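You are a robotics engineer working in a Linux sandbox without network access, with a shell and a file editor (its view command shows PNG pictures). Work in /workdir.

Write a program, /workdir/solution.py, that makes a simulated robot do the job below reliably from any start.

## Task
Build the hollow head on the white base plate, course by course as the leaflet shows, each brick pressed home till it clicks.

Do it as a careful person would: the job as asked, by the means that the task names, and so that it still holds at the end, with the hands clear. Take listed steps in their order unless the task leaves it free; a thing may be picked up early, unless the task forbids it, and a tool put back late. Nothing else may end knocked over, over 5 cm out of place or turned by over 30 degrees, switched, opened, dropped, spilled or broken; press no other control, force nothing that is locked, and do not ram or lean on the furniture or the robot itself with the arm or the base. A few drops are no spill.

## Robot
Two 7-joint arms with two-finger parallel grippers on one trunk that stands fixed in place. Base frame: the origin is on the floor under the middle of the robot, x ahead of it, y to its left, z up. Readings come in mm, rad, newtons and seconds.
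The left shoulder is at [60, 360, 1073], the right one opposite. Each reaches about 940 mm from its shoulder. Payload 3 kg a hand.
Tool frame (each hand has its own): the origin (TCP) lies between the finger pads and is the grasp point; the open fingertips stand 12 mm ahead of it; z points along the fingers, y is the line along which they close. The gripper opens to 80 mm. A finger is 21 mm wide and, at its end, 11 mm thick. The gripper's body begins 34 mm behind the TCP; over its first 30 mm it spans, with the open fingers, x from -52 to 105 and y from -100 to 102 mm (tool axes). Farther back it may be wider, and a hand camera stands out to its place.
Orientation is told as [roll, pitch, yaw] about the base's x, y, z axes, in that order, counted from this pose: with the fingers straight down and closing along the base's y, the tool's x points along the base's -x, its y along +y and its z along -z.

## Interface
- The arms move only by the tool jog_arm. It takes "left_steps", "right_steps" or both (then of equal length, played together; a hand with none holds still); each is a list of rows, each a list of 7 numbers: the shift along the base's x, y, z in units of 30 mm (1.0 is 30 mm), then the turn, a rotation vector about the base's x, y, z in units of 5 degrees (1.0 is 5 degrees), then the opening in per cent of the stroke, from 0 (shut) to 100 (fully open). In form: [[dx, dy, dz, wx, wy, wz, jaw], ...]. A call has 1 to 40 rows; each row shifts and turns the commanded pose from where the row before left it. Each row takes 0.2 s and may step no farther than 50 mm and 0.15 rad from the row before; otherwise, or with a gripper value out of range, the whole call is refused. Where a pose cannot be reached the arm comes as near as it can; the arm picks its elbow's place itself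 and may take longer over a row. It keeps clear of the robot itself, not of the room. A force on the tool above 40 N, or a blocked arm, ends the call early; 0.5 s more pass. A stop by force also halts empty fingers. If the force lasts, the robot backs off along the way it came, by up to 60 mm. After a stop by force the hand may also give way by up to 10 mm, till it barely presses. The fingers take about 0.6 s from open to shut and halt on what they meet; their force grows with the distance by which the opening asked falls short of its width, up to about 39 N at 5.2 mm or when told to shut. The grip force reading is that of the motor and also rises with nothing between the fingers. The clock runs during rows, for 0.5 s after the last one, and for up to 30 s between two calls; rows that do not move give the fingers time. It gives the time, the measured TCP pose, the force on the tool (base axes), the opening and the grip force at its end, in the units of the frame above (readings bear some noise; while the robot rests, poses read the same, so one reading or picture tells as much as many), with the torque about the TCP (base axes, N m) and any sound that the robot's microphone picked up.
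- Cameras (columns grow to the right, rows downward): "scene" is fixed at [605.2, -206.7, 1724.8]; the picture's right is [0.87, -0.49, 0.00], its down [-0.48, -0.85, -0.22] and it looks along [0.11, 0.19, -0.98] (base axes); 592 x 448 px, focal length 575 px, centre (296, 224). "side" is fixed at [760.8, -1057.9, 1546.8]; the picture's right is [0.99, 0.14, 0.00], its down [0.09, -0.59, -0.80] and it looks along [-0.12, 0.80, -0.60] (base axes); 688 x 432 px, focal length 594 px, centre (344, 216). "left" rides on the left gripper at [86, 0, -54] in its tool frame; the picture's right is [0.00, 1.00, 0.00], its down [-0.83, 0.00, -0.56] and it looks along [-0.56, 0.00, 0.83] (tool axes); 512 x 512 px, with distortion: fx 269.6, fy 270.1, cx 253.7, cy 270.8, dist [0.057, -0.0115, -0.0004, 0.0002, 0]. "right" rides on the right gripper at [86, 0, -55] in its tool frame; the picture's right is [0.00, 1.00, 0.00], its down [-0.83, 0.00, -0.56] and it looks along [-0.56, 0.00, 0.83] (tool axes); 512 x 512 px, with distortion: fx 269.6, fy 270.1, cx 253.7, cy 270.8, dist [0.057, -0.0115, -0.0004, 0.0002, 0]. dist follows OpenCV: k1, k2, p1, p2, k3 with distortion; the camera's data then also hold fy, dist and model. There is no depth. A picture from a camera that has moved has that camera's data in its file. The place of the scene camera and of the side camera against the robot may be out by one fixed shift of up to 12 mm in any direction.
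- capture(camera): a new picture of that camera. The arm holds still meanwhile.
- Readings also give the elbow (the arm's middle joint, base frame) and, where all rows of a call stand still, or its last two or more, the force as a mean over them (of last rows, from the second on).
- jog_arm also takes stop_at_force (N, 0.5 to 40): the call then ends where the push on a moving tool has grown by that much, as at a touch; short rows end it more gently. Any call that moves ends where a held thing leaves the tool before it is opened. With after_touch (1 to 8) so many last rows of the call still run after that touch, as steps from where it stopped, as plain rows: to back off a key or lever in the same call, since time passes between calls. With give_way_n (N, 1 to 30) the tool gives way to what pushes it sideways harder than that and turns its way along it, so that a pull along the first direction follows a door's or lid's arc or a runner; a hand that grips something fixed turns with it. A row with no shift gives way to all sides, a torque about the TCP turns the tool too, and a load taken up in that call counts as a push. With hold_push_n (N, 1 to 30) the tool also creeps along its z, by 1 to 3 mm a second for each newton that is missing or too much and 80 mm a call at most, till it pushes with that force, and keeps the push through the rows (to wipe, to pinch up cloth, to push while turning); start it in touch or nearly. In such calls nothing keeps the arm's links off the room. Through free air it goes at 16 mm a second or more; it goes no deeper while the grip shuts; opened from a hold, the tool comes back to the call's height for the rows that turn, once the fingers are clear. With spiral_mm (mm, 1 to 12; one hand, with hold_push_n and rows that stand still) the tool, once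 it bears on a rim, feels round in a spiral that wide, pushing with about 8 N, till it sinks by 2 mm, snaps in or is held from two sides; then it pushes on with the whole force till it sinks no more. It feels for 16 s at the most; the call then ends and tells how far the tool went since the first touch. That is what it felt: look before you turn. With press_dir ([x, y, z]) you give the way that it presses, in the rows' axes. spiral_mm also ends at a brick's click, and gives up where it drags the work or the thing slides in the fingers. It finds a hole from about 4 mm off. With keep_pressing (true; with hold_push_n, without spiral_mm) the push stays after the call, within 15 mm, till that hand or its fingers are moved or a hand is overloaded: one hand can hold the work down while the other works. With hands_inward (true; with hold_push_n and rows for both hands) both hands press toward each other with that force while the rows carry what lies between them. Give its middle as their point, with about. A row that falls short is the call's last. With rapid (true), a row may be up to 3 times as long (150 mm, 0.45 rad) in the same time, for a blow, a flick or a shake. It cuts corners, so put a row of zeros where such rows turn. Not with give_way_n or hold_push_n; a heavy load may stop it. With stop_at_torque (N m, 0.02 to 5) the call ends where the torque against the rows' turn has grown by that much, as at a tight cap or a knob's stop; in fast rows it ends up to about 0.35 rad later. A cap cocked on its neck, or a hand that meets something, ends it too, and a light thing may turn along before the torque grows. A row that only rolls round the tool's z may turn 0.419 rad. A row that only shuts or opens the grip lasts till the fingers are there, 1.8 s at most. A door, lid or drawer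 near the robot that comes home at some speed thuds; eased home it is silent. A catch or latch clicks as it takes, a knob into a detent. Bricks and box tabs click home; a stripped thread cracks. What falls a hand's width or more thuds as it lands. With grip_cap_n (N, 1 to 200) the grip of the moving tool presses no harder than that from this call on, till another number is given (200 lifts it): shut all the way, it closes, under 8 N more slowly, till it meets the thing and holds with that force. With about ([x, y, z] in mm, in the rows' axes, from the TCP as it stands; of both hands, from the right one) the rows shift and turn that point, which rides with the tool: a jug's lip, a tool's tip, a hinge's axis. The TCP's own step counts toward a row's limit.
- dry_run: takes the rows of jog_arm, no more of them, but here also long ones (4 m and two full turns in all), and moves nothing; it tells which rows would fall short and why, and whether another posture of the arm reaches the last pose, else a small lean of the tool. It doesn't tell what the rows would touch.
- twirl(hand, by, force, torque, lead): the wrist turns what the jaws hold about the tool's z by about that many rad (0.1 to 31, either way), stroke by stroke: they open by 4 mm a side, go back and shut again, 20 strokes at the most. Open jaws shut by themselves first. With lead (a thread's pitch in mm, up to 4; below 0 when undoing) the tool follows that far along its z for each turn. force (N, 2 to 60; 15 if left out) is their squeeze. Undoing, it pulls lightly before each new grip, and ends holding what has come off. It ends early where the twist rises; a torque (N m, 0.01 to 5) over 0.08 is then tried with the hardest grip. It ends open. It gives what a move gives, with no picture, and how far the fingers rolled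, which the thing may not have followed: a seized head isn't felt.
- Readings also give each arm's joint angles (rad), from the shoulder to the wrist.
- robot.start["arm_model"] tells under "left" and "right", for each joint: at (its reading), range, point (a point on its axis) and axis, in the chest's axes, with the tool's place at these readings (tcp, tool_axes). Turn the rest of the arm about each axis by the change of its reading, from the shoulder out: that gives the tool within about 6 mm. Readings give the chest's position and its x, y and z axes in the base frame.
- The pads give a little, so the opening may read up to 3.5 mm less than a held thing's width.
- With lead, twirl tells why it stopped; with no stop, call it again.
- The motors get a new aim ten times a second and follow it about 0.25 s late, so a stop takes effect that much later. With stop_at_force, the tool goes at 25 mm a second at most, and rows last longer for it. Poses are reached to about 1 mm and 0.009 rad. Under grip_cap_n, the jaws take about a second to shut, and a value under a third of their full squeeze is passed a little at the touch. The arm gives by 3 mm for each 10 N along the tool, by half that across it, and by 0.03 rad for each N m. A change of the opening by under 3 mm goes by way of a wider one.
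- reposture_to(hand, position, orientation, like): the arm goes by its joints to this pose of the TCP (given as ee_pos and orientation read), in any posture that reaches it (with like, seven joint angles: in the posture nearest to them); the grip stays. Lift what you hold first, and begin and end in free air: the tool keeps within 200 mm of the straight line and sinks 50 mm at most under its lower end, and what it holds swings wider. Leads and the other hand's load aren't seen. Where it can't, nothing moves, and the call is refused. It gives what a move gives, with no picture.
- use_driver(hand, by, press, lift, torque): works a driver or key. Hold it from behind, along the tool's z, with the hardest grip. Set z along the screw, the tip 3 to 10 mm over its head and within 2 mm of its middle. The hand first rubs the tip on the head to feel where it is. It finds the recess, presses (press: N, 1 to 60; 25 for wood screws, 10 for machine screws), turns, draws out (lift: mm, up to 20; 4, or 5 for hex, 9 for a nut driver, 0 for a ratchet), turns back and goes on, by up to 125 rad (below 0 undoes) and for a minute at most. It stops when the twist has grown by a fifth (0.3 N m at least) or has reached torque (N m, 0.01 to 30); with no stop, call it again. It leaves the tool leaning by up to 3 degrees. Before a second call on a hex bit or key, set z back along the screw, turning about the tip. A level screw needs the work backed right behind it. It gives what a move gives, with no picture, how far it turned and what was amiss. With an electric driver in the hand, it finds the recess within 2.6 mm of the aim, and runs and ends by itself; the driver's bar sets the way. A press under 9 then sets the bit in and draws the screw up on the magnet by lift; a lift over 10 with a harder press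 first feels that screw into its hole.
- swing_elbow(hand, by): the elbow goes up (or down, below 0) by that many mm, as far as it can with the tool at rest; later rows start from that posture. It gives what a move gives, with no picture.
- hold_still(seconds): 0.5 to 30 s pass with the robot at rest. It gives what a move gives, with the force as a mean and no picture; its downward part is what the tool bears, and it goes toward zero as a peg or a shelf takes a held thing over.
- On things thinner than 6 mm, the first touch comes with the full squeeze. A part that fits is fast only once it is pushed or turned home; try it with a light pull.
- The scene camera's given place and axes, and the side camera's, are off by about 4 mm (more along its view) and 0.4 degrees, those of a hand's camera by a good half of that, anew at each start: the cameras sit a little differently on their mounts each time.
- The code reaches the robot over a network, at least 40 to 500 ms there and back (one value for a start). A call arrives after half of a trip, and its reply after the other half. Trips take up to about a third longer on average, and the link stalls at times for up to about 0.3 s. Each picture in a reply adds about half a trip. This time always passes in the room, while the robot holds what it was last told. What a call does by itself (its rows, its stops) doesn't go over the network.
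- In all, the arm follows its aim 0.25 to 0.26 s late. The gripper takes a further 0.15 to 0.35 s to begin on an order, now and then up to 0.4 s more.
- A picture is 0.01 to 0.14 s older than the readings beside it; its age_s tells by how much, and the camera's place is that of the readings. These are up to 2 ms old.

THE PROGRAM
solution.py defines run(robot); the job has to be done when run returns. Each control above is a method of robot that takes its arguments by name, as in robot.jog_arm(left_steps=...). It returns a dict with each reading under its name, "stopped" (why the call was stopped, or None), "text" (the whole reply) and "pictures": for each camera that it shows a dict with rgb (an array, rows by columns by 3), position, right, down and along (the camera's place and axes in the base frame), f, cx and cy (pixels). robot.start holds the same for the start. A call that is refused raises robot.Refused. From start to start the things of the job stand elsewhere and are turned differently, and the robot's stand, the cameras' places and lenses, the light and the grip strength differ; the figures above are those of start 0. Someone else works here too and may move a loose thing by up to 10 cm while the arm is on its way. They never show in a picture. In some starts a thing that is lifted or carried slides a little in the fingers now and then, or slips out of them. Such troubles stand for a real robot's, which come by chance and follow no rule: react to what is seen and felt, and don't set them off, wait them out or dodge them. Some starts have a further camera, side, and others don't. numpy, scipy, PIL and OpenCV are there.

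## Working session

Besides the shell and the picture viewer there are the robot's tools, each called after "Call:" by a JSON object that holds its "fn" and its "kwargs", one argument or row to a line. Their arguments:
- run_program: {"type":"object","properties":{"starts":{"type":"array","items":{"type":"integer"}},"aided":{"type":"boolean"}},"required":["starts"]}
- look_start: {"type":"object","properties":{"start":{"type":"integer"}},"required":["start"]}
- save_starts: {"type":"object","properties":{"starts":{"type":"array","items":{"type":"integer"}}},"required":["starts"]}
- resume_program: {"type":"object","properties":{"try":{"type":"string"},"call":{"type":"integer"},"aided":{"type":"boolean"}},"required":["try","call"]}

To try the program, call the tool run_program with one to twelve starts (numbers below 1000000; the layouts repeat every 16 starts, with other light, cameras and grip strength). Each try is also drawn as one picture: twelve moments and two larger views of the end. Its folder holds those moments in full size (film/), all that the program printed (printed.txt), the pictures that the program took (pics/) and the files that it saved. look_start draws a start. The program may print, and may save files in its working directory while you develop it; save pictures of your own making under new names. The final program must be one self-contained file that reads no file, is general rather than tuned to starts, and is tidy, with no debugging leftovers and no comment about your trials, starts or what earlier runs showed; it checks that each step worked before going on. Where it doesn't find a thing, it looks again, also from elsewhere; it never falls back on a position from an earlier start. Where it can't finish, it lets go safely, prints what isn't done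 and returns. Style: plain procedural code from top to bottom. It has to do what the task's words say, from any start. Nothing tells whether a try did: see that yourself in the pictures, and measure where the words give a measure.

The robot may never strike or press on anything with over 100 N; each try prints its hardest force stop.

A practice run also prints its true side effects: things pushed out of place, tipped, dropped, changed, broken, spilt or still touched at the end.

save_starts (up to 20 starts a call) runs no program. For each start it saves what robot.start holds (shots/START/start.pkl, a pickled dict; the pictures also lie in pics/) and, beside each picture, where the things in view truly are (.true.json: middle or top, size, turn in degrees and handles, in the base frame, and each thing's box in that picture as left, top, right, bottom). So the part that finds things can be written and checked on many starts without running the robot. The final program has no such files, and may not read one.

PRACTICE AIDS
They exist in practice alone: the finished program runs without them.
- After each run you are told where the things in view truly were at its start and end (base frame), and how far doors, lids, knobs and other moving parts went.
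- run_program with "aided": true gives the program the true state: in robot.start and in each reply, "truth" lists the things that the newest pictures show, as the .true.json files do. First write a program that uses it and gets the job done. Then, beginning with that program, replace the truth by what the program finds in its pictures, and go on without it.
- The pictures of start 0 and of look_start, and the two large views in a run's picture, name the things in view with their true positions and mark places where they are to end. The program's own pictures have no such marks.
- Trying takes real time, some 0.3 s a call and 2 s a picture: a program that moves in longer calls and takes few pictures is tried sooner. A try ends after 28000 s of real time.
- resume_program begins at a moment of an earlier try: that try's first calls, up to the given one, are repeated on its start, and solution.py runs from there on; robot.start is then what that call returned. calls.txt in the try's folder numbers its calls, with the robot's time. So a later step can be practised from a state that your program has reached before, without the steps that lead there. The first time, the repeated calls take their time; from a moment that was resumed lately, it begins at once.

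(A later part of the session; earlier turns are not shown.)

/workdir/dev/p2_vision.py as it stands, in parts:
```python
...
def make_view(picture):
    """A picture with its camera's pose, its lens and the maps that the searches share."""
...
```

View /workdir/view/a.png

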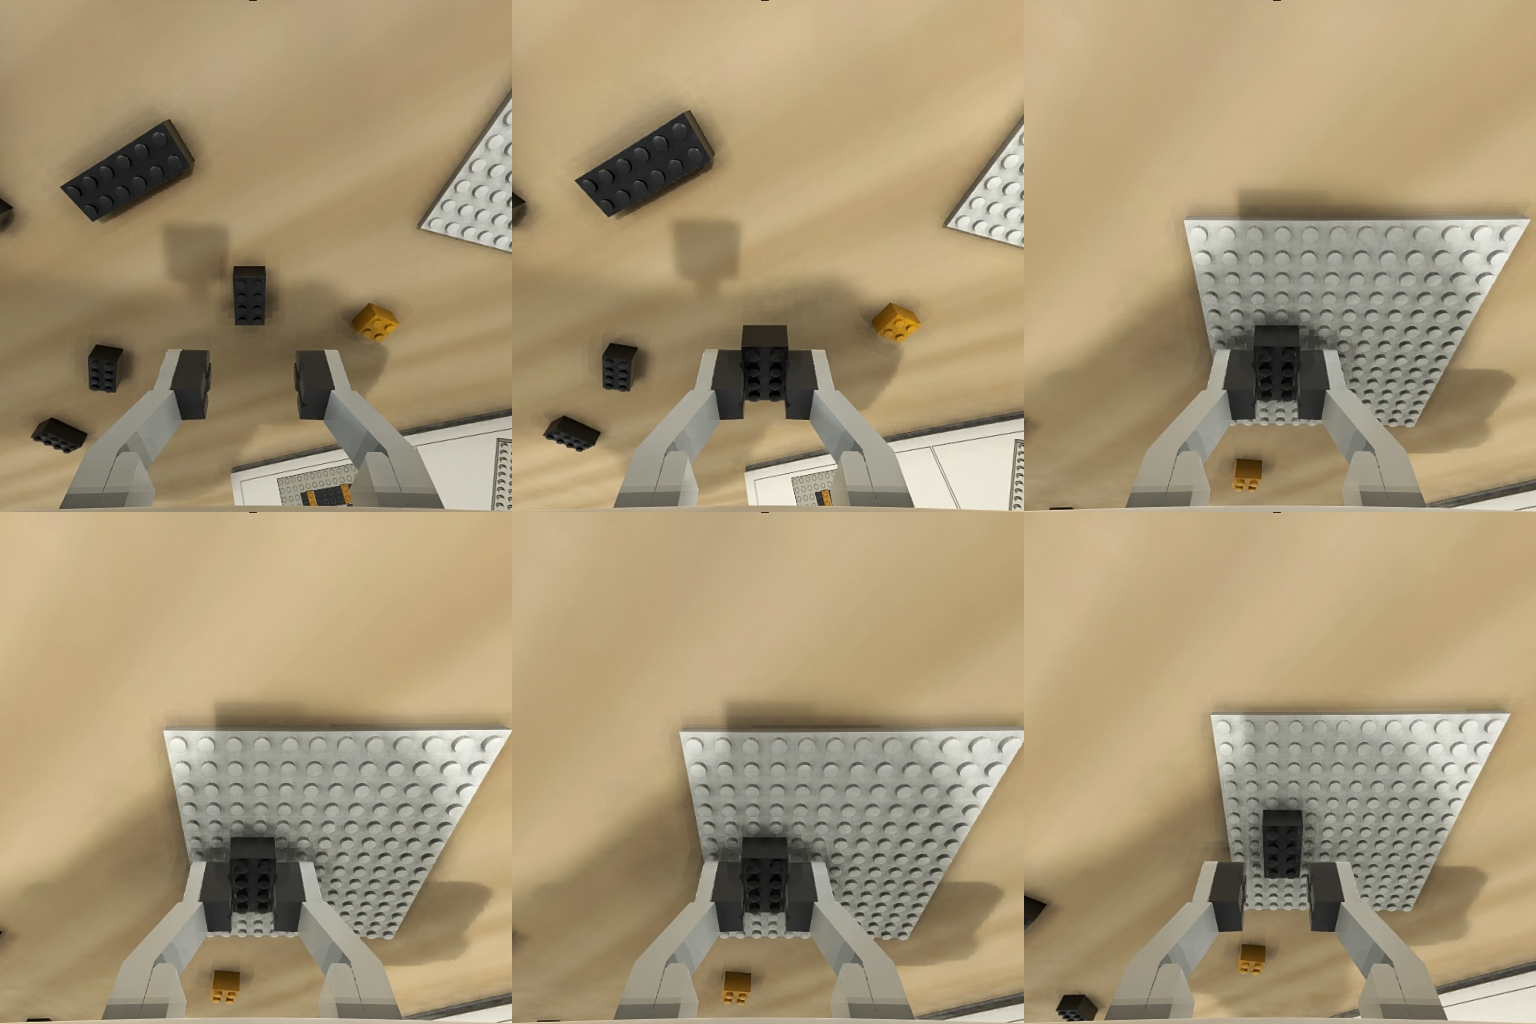

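View /workdir/view/all_scene0.png

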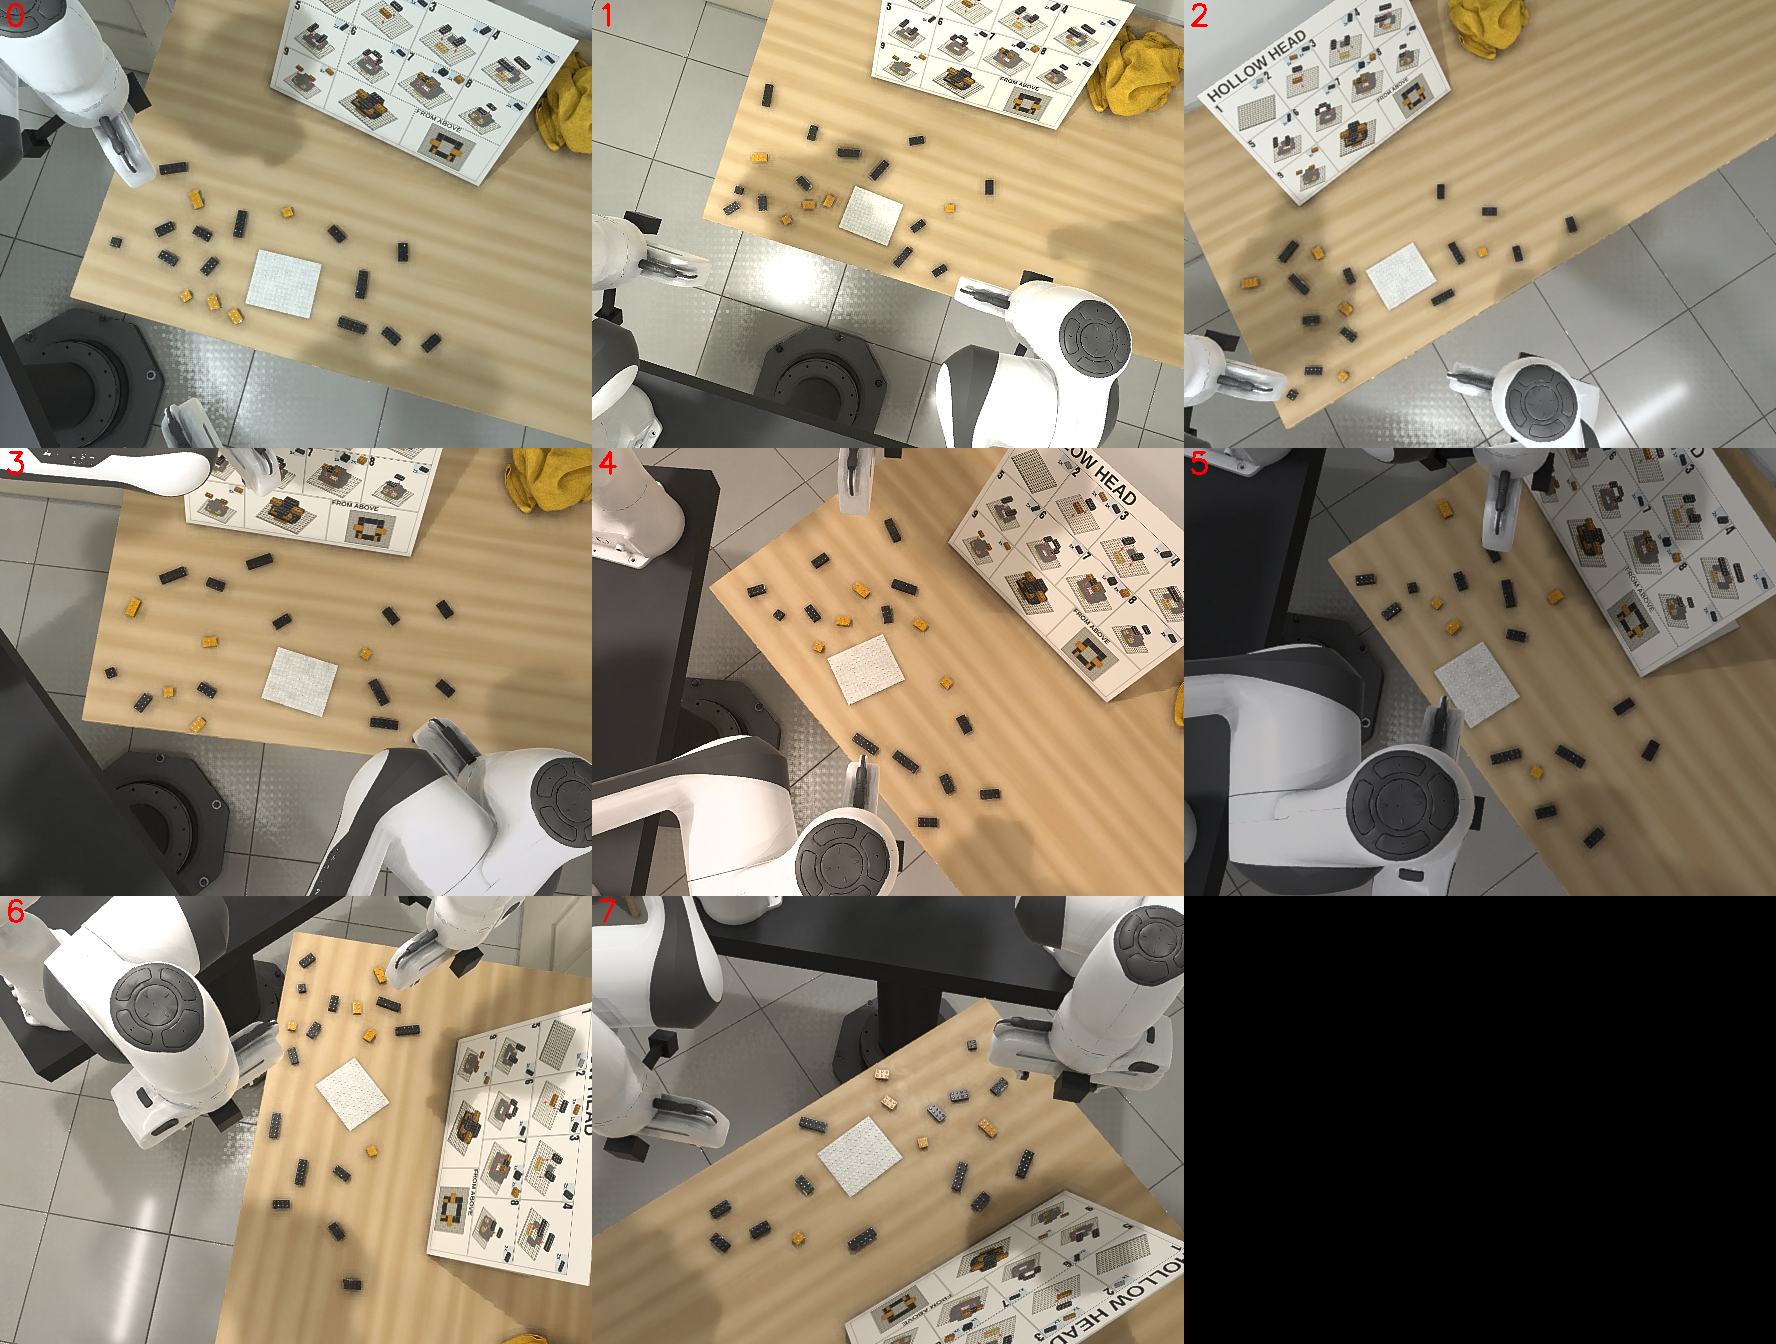

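View /workdir/view/all_scene1.png

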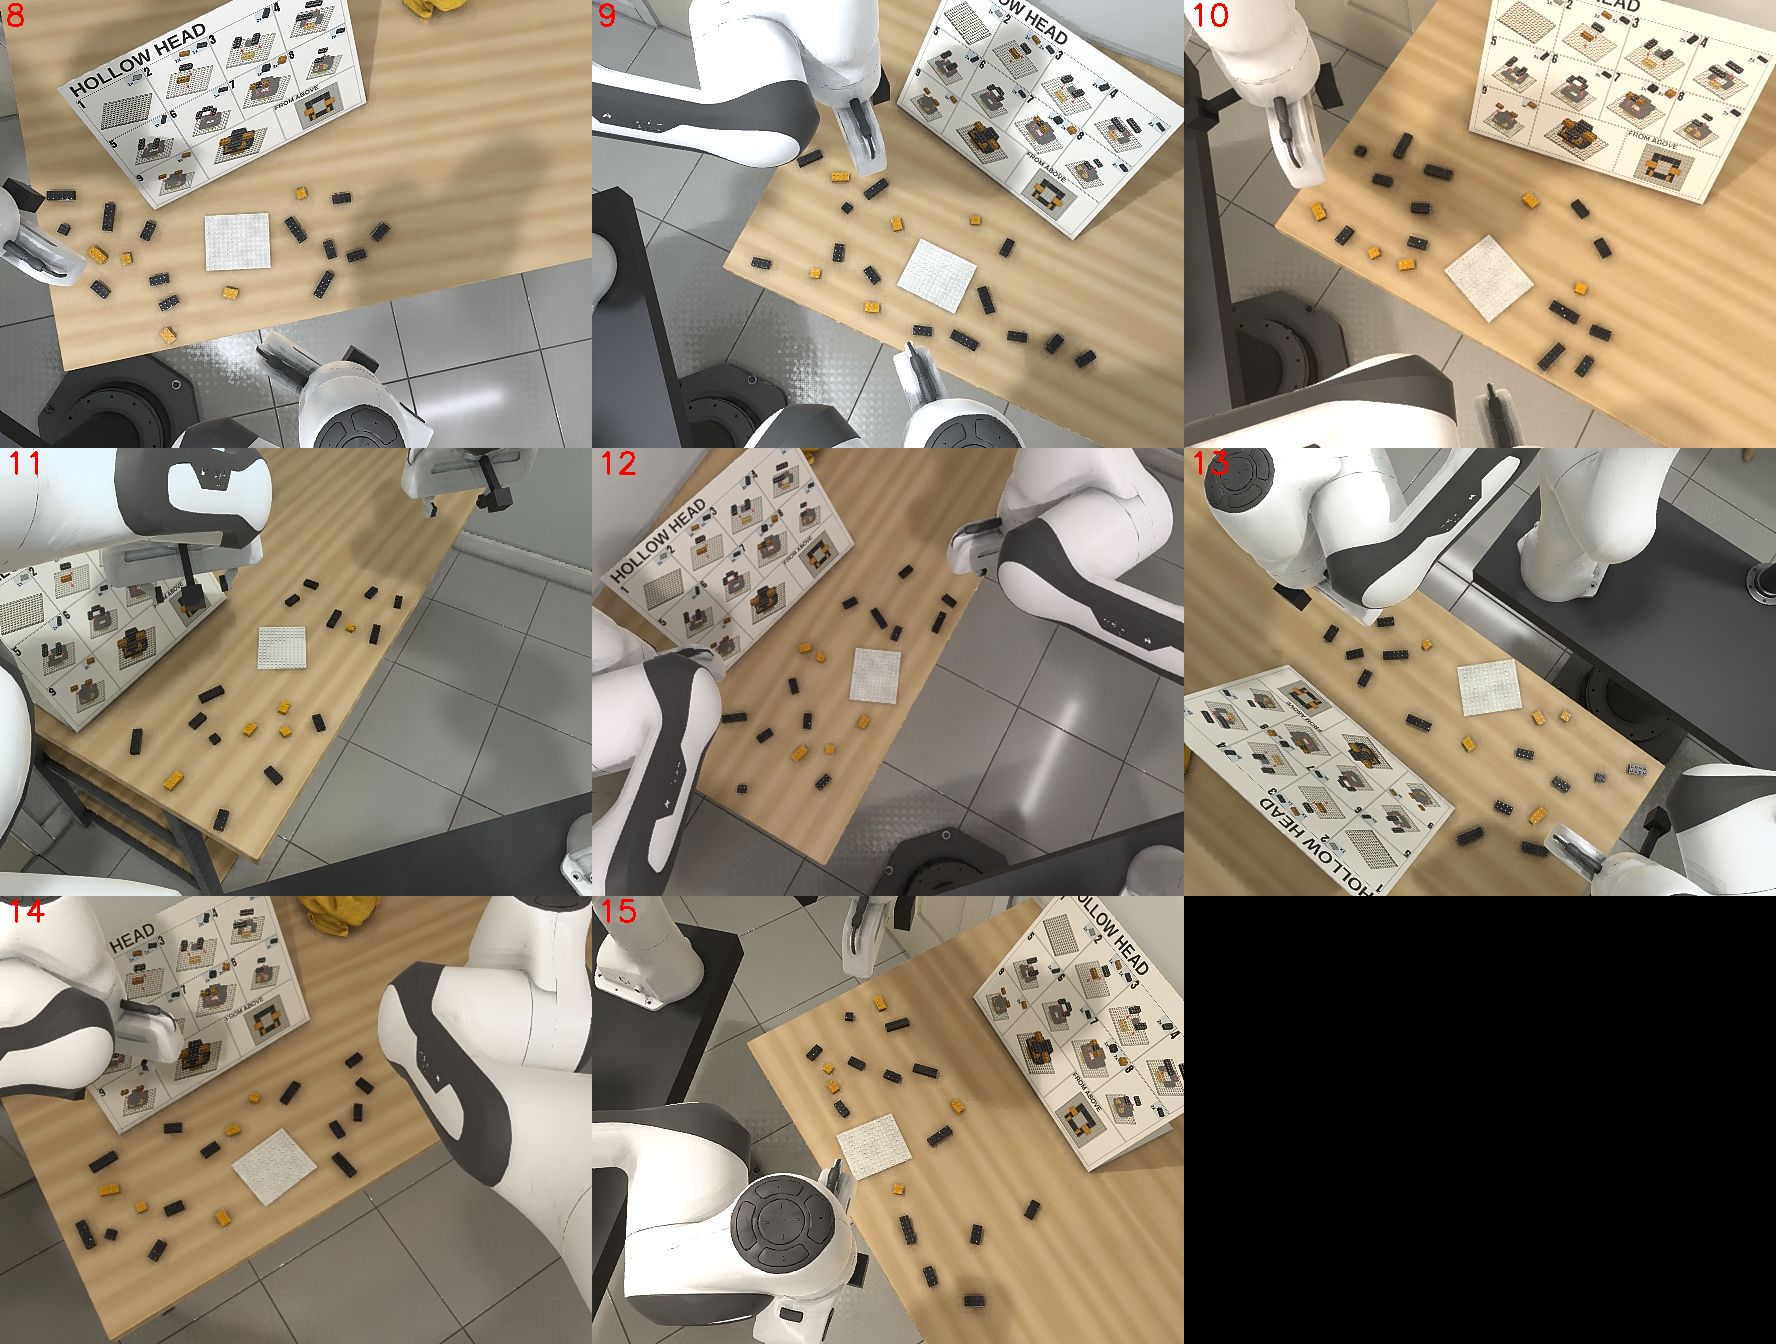

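```bash
cd /workdir/dev; python3 truth.py; python3 - <<'E'
import pickle
d=pickle.load(open('../shots/0/start.pkl','rb'))
print(d.keys());print(d['arm_model'])
E
```

```text
0 plate [738. 633.] far [743, 756, 809] near 436 gaps [24, 25, 33] to plate [36, 46]
1 plate [680. 659.] far [751, 752, 805] near 522 gaps [30, 36, 36] to plate [25, 30]
2 plate [664. 775.] far [820, 858, 858] near 360 gaps [31, 31, 42] to plate [26, 26]
3 plate [609. 593.] far [698, 762, 820] near 275 gaps [21, 29, 35] to plate [30, 42]
4 plate [520. 647.] far [666, 723, 731] near 326 gaps [27, 35, 36] to plate [14, 20]
5 plate [616. 561.] far [689, 773, 796] near 374 gaps [23, 26, 31] to plate [36, 53]
6 plate [617. 603.] far [678, 705, 788] near 370 gaps [22, 28, 30] to plate [45, 55]
7 plate [610. 610.] far [698, 709, 709] near 319 gaps [22, 27, 35] to plate [22, 32]
8 plate [730. 663.] far [750, 765, 777] near 474 gaps [16, 17, 23] to plate [27, 57]
9 plate [643. 772.] far [770, 802, 825] near 427 gaps [25, 30, 31] to plate [16, 27]
10 plate [693. 598.] far [701, 773, 792] near 385 gaps [23, 29, 29] to plate [39, 45]
11 plate [636. 667.] far [663, 745, 759] near 311 gaps [22, 24, 32] to plate [44, 62]
12 plate [623. 675.] far [748, 773, 797] near 390 gaps [15, 20, 33] to plate [22, 47]
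13 plate [738. 278.] far [482, 540, 542] near 298 gaps [25, 28, 31] to plate [62, 63]
14 plate [640. 596.] far [720, 725, 776] near 342 gaps [16, 25, 25] to plate [29, 36]
15 plate [580. 676.] far [765, 789, 872] near 396 gaps [24, 27, 34] to plate [27, 32]
dict_keys(['stopped', 'text', 't', 'left_ee_pos', 'left_orientation', 'left_ft_force', 'left_ft_torque', 'left_opening', 'left_grip_force', 'left_joint angles', 'left_elbow', 'right_ee_pos', 'right_orientation', 'right_ft_force', 'right_ft_torque', 'right_opening', 'right_grip_force', 'right_joint angles', 'right_elbow', 'chest position', 'chest axes', 'pictures', 'arm_model'])
{'left': {'at': [0.30159, -0.02025, 0.10664, 2.22582, 0.00262, 0.93585, 0.40666], 'range': [[-2.86234, 2.86234], [-1.72788, 1.72788], [-2.86234, 2.86234], [0.10472, 3.03687], [-2.86234, 2.86234], [-0.57596, 3.12414], [-3.64774, 2.07694]], 'point': [[60.0, 360.0, 0.0], [60.0, 360.0, 0.0], [53.9, 361.9, 315.9], [129.6, 329.2, 317.6], [458.4, 187.3, 156.3], [458.4, 187.3, 156.3], [539.3, 152.5, 49.3]], 'axis': [[0.0, 0.0, -1.0], [0.297, 0.9549, 0.0], [0.0193, -0.006, -0.9998], [0.3969, 0.9178, 0.0021], [-0.7395, 0.3184, 0.5931], [0.3955, 0.9185, 0.0001], [0.0, -0.0001, 1.0]], 'slides': [False, False, False, False, False, False, False], 'tcp': [539.3, 152.5, -50.7], 'tool_axes': [[-1.0, 0.0, 0.0], [0.0, 1.0, 0.0001], [0.0, 0.0001, -1.0]]}, 'right': {'at': [0.07103, -0.36757, 0.08203, 2.59653, 0.03718, 0.91193, 0.12479], 'range': [[-2.86234, 2.86234], [-1.72788, 1.72788], [-2.86234, 2.86234], [0.10472, 3.03687], [-2.86234, 2.86234], [-0.57596, 3.12414], [-3.64774, 2.07694]], 'point': [[60.0, -360.0, 0.0], [60.0, -360.0, 0.0], [-53.3, -368.1, 294.9], [22.8, -355.9, 324.4], [373.7, -308.7, 154.5], [373.7, -308.7, 154.5], [461.0, -297.8, 47.5]], 'axis':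 [[0.0, 0.0, 1.0], [-0.071, 0.9975, 0.0], [-0.3585, -0.0255, 0.9332], [-0.1471, 0.9887, -0.0295], [0.7845, 0.0985, -0.6123], [-0.1246, 0.9922, 0.0], [-0.0001, 0.0, -1.0]], 'slides': [False, False, False, False, False, False, False], 'tcp': [461.0, -297.8, -52.5], 'tool_axes': [[-1.0, 0.0, 0.0001], [0.0, 1.0, 0.0], [-0.0001, 0.0, -1.0]]}}
```

```bash
cd /workdir/dev; cat > t6.py <<'E'
import pickle,sys
exec(open('p1_head.py').read());exec(open('p2_vision.py').read())
out=[]
for s,c,(x0,y0,w) in [(0,'scene',(100,150,200)),(7,'scene',(250,120,200)),(13,'scene',(300,230,200)),(5,'scene',(150,40,200))]:
    p=pickle.load(open(f'../shots/{s}/start.pkl','rb'))['pictures'][c];view=make_view(p)
    wood = ((abs(view.warmth - view.wood) < 0.2) & (view.light > 3.9)).astype(np.float32)
    weight = cv2.GaussianBlur(wood, (0, 0), 12) + 1e-4
    warmer = view.warmth - (cv2.GaussianBlur(view.warmth * wood, (0, 0), 12) + 1e-4 * view.wood) / weight
    lighter = view.light - (cv2.GaussianBlur(view.light * wood, (0, 0), 12) + 1e-4 * 5) / weight
    g=lambda a:cv2.applyColorMap(a.clip(0,255).astype('u1'),cv2.COLORMAP_TURBO)
    out.append(np.vstack([cv2.resize(i[y0:y0+w,x0:x0+w],(440,440),interpolation=cv2.INTER_NEAREST) for i in (p['rgb'][...,::-1],g(128+warmer*128),g(200+lighter*100))]))
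cv2.imwrite('../view/a.png',np.hstack(out))
E
python3 t6.py
```

```text
(no output)
```

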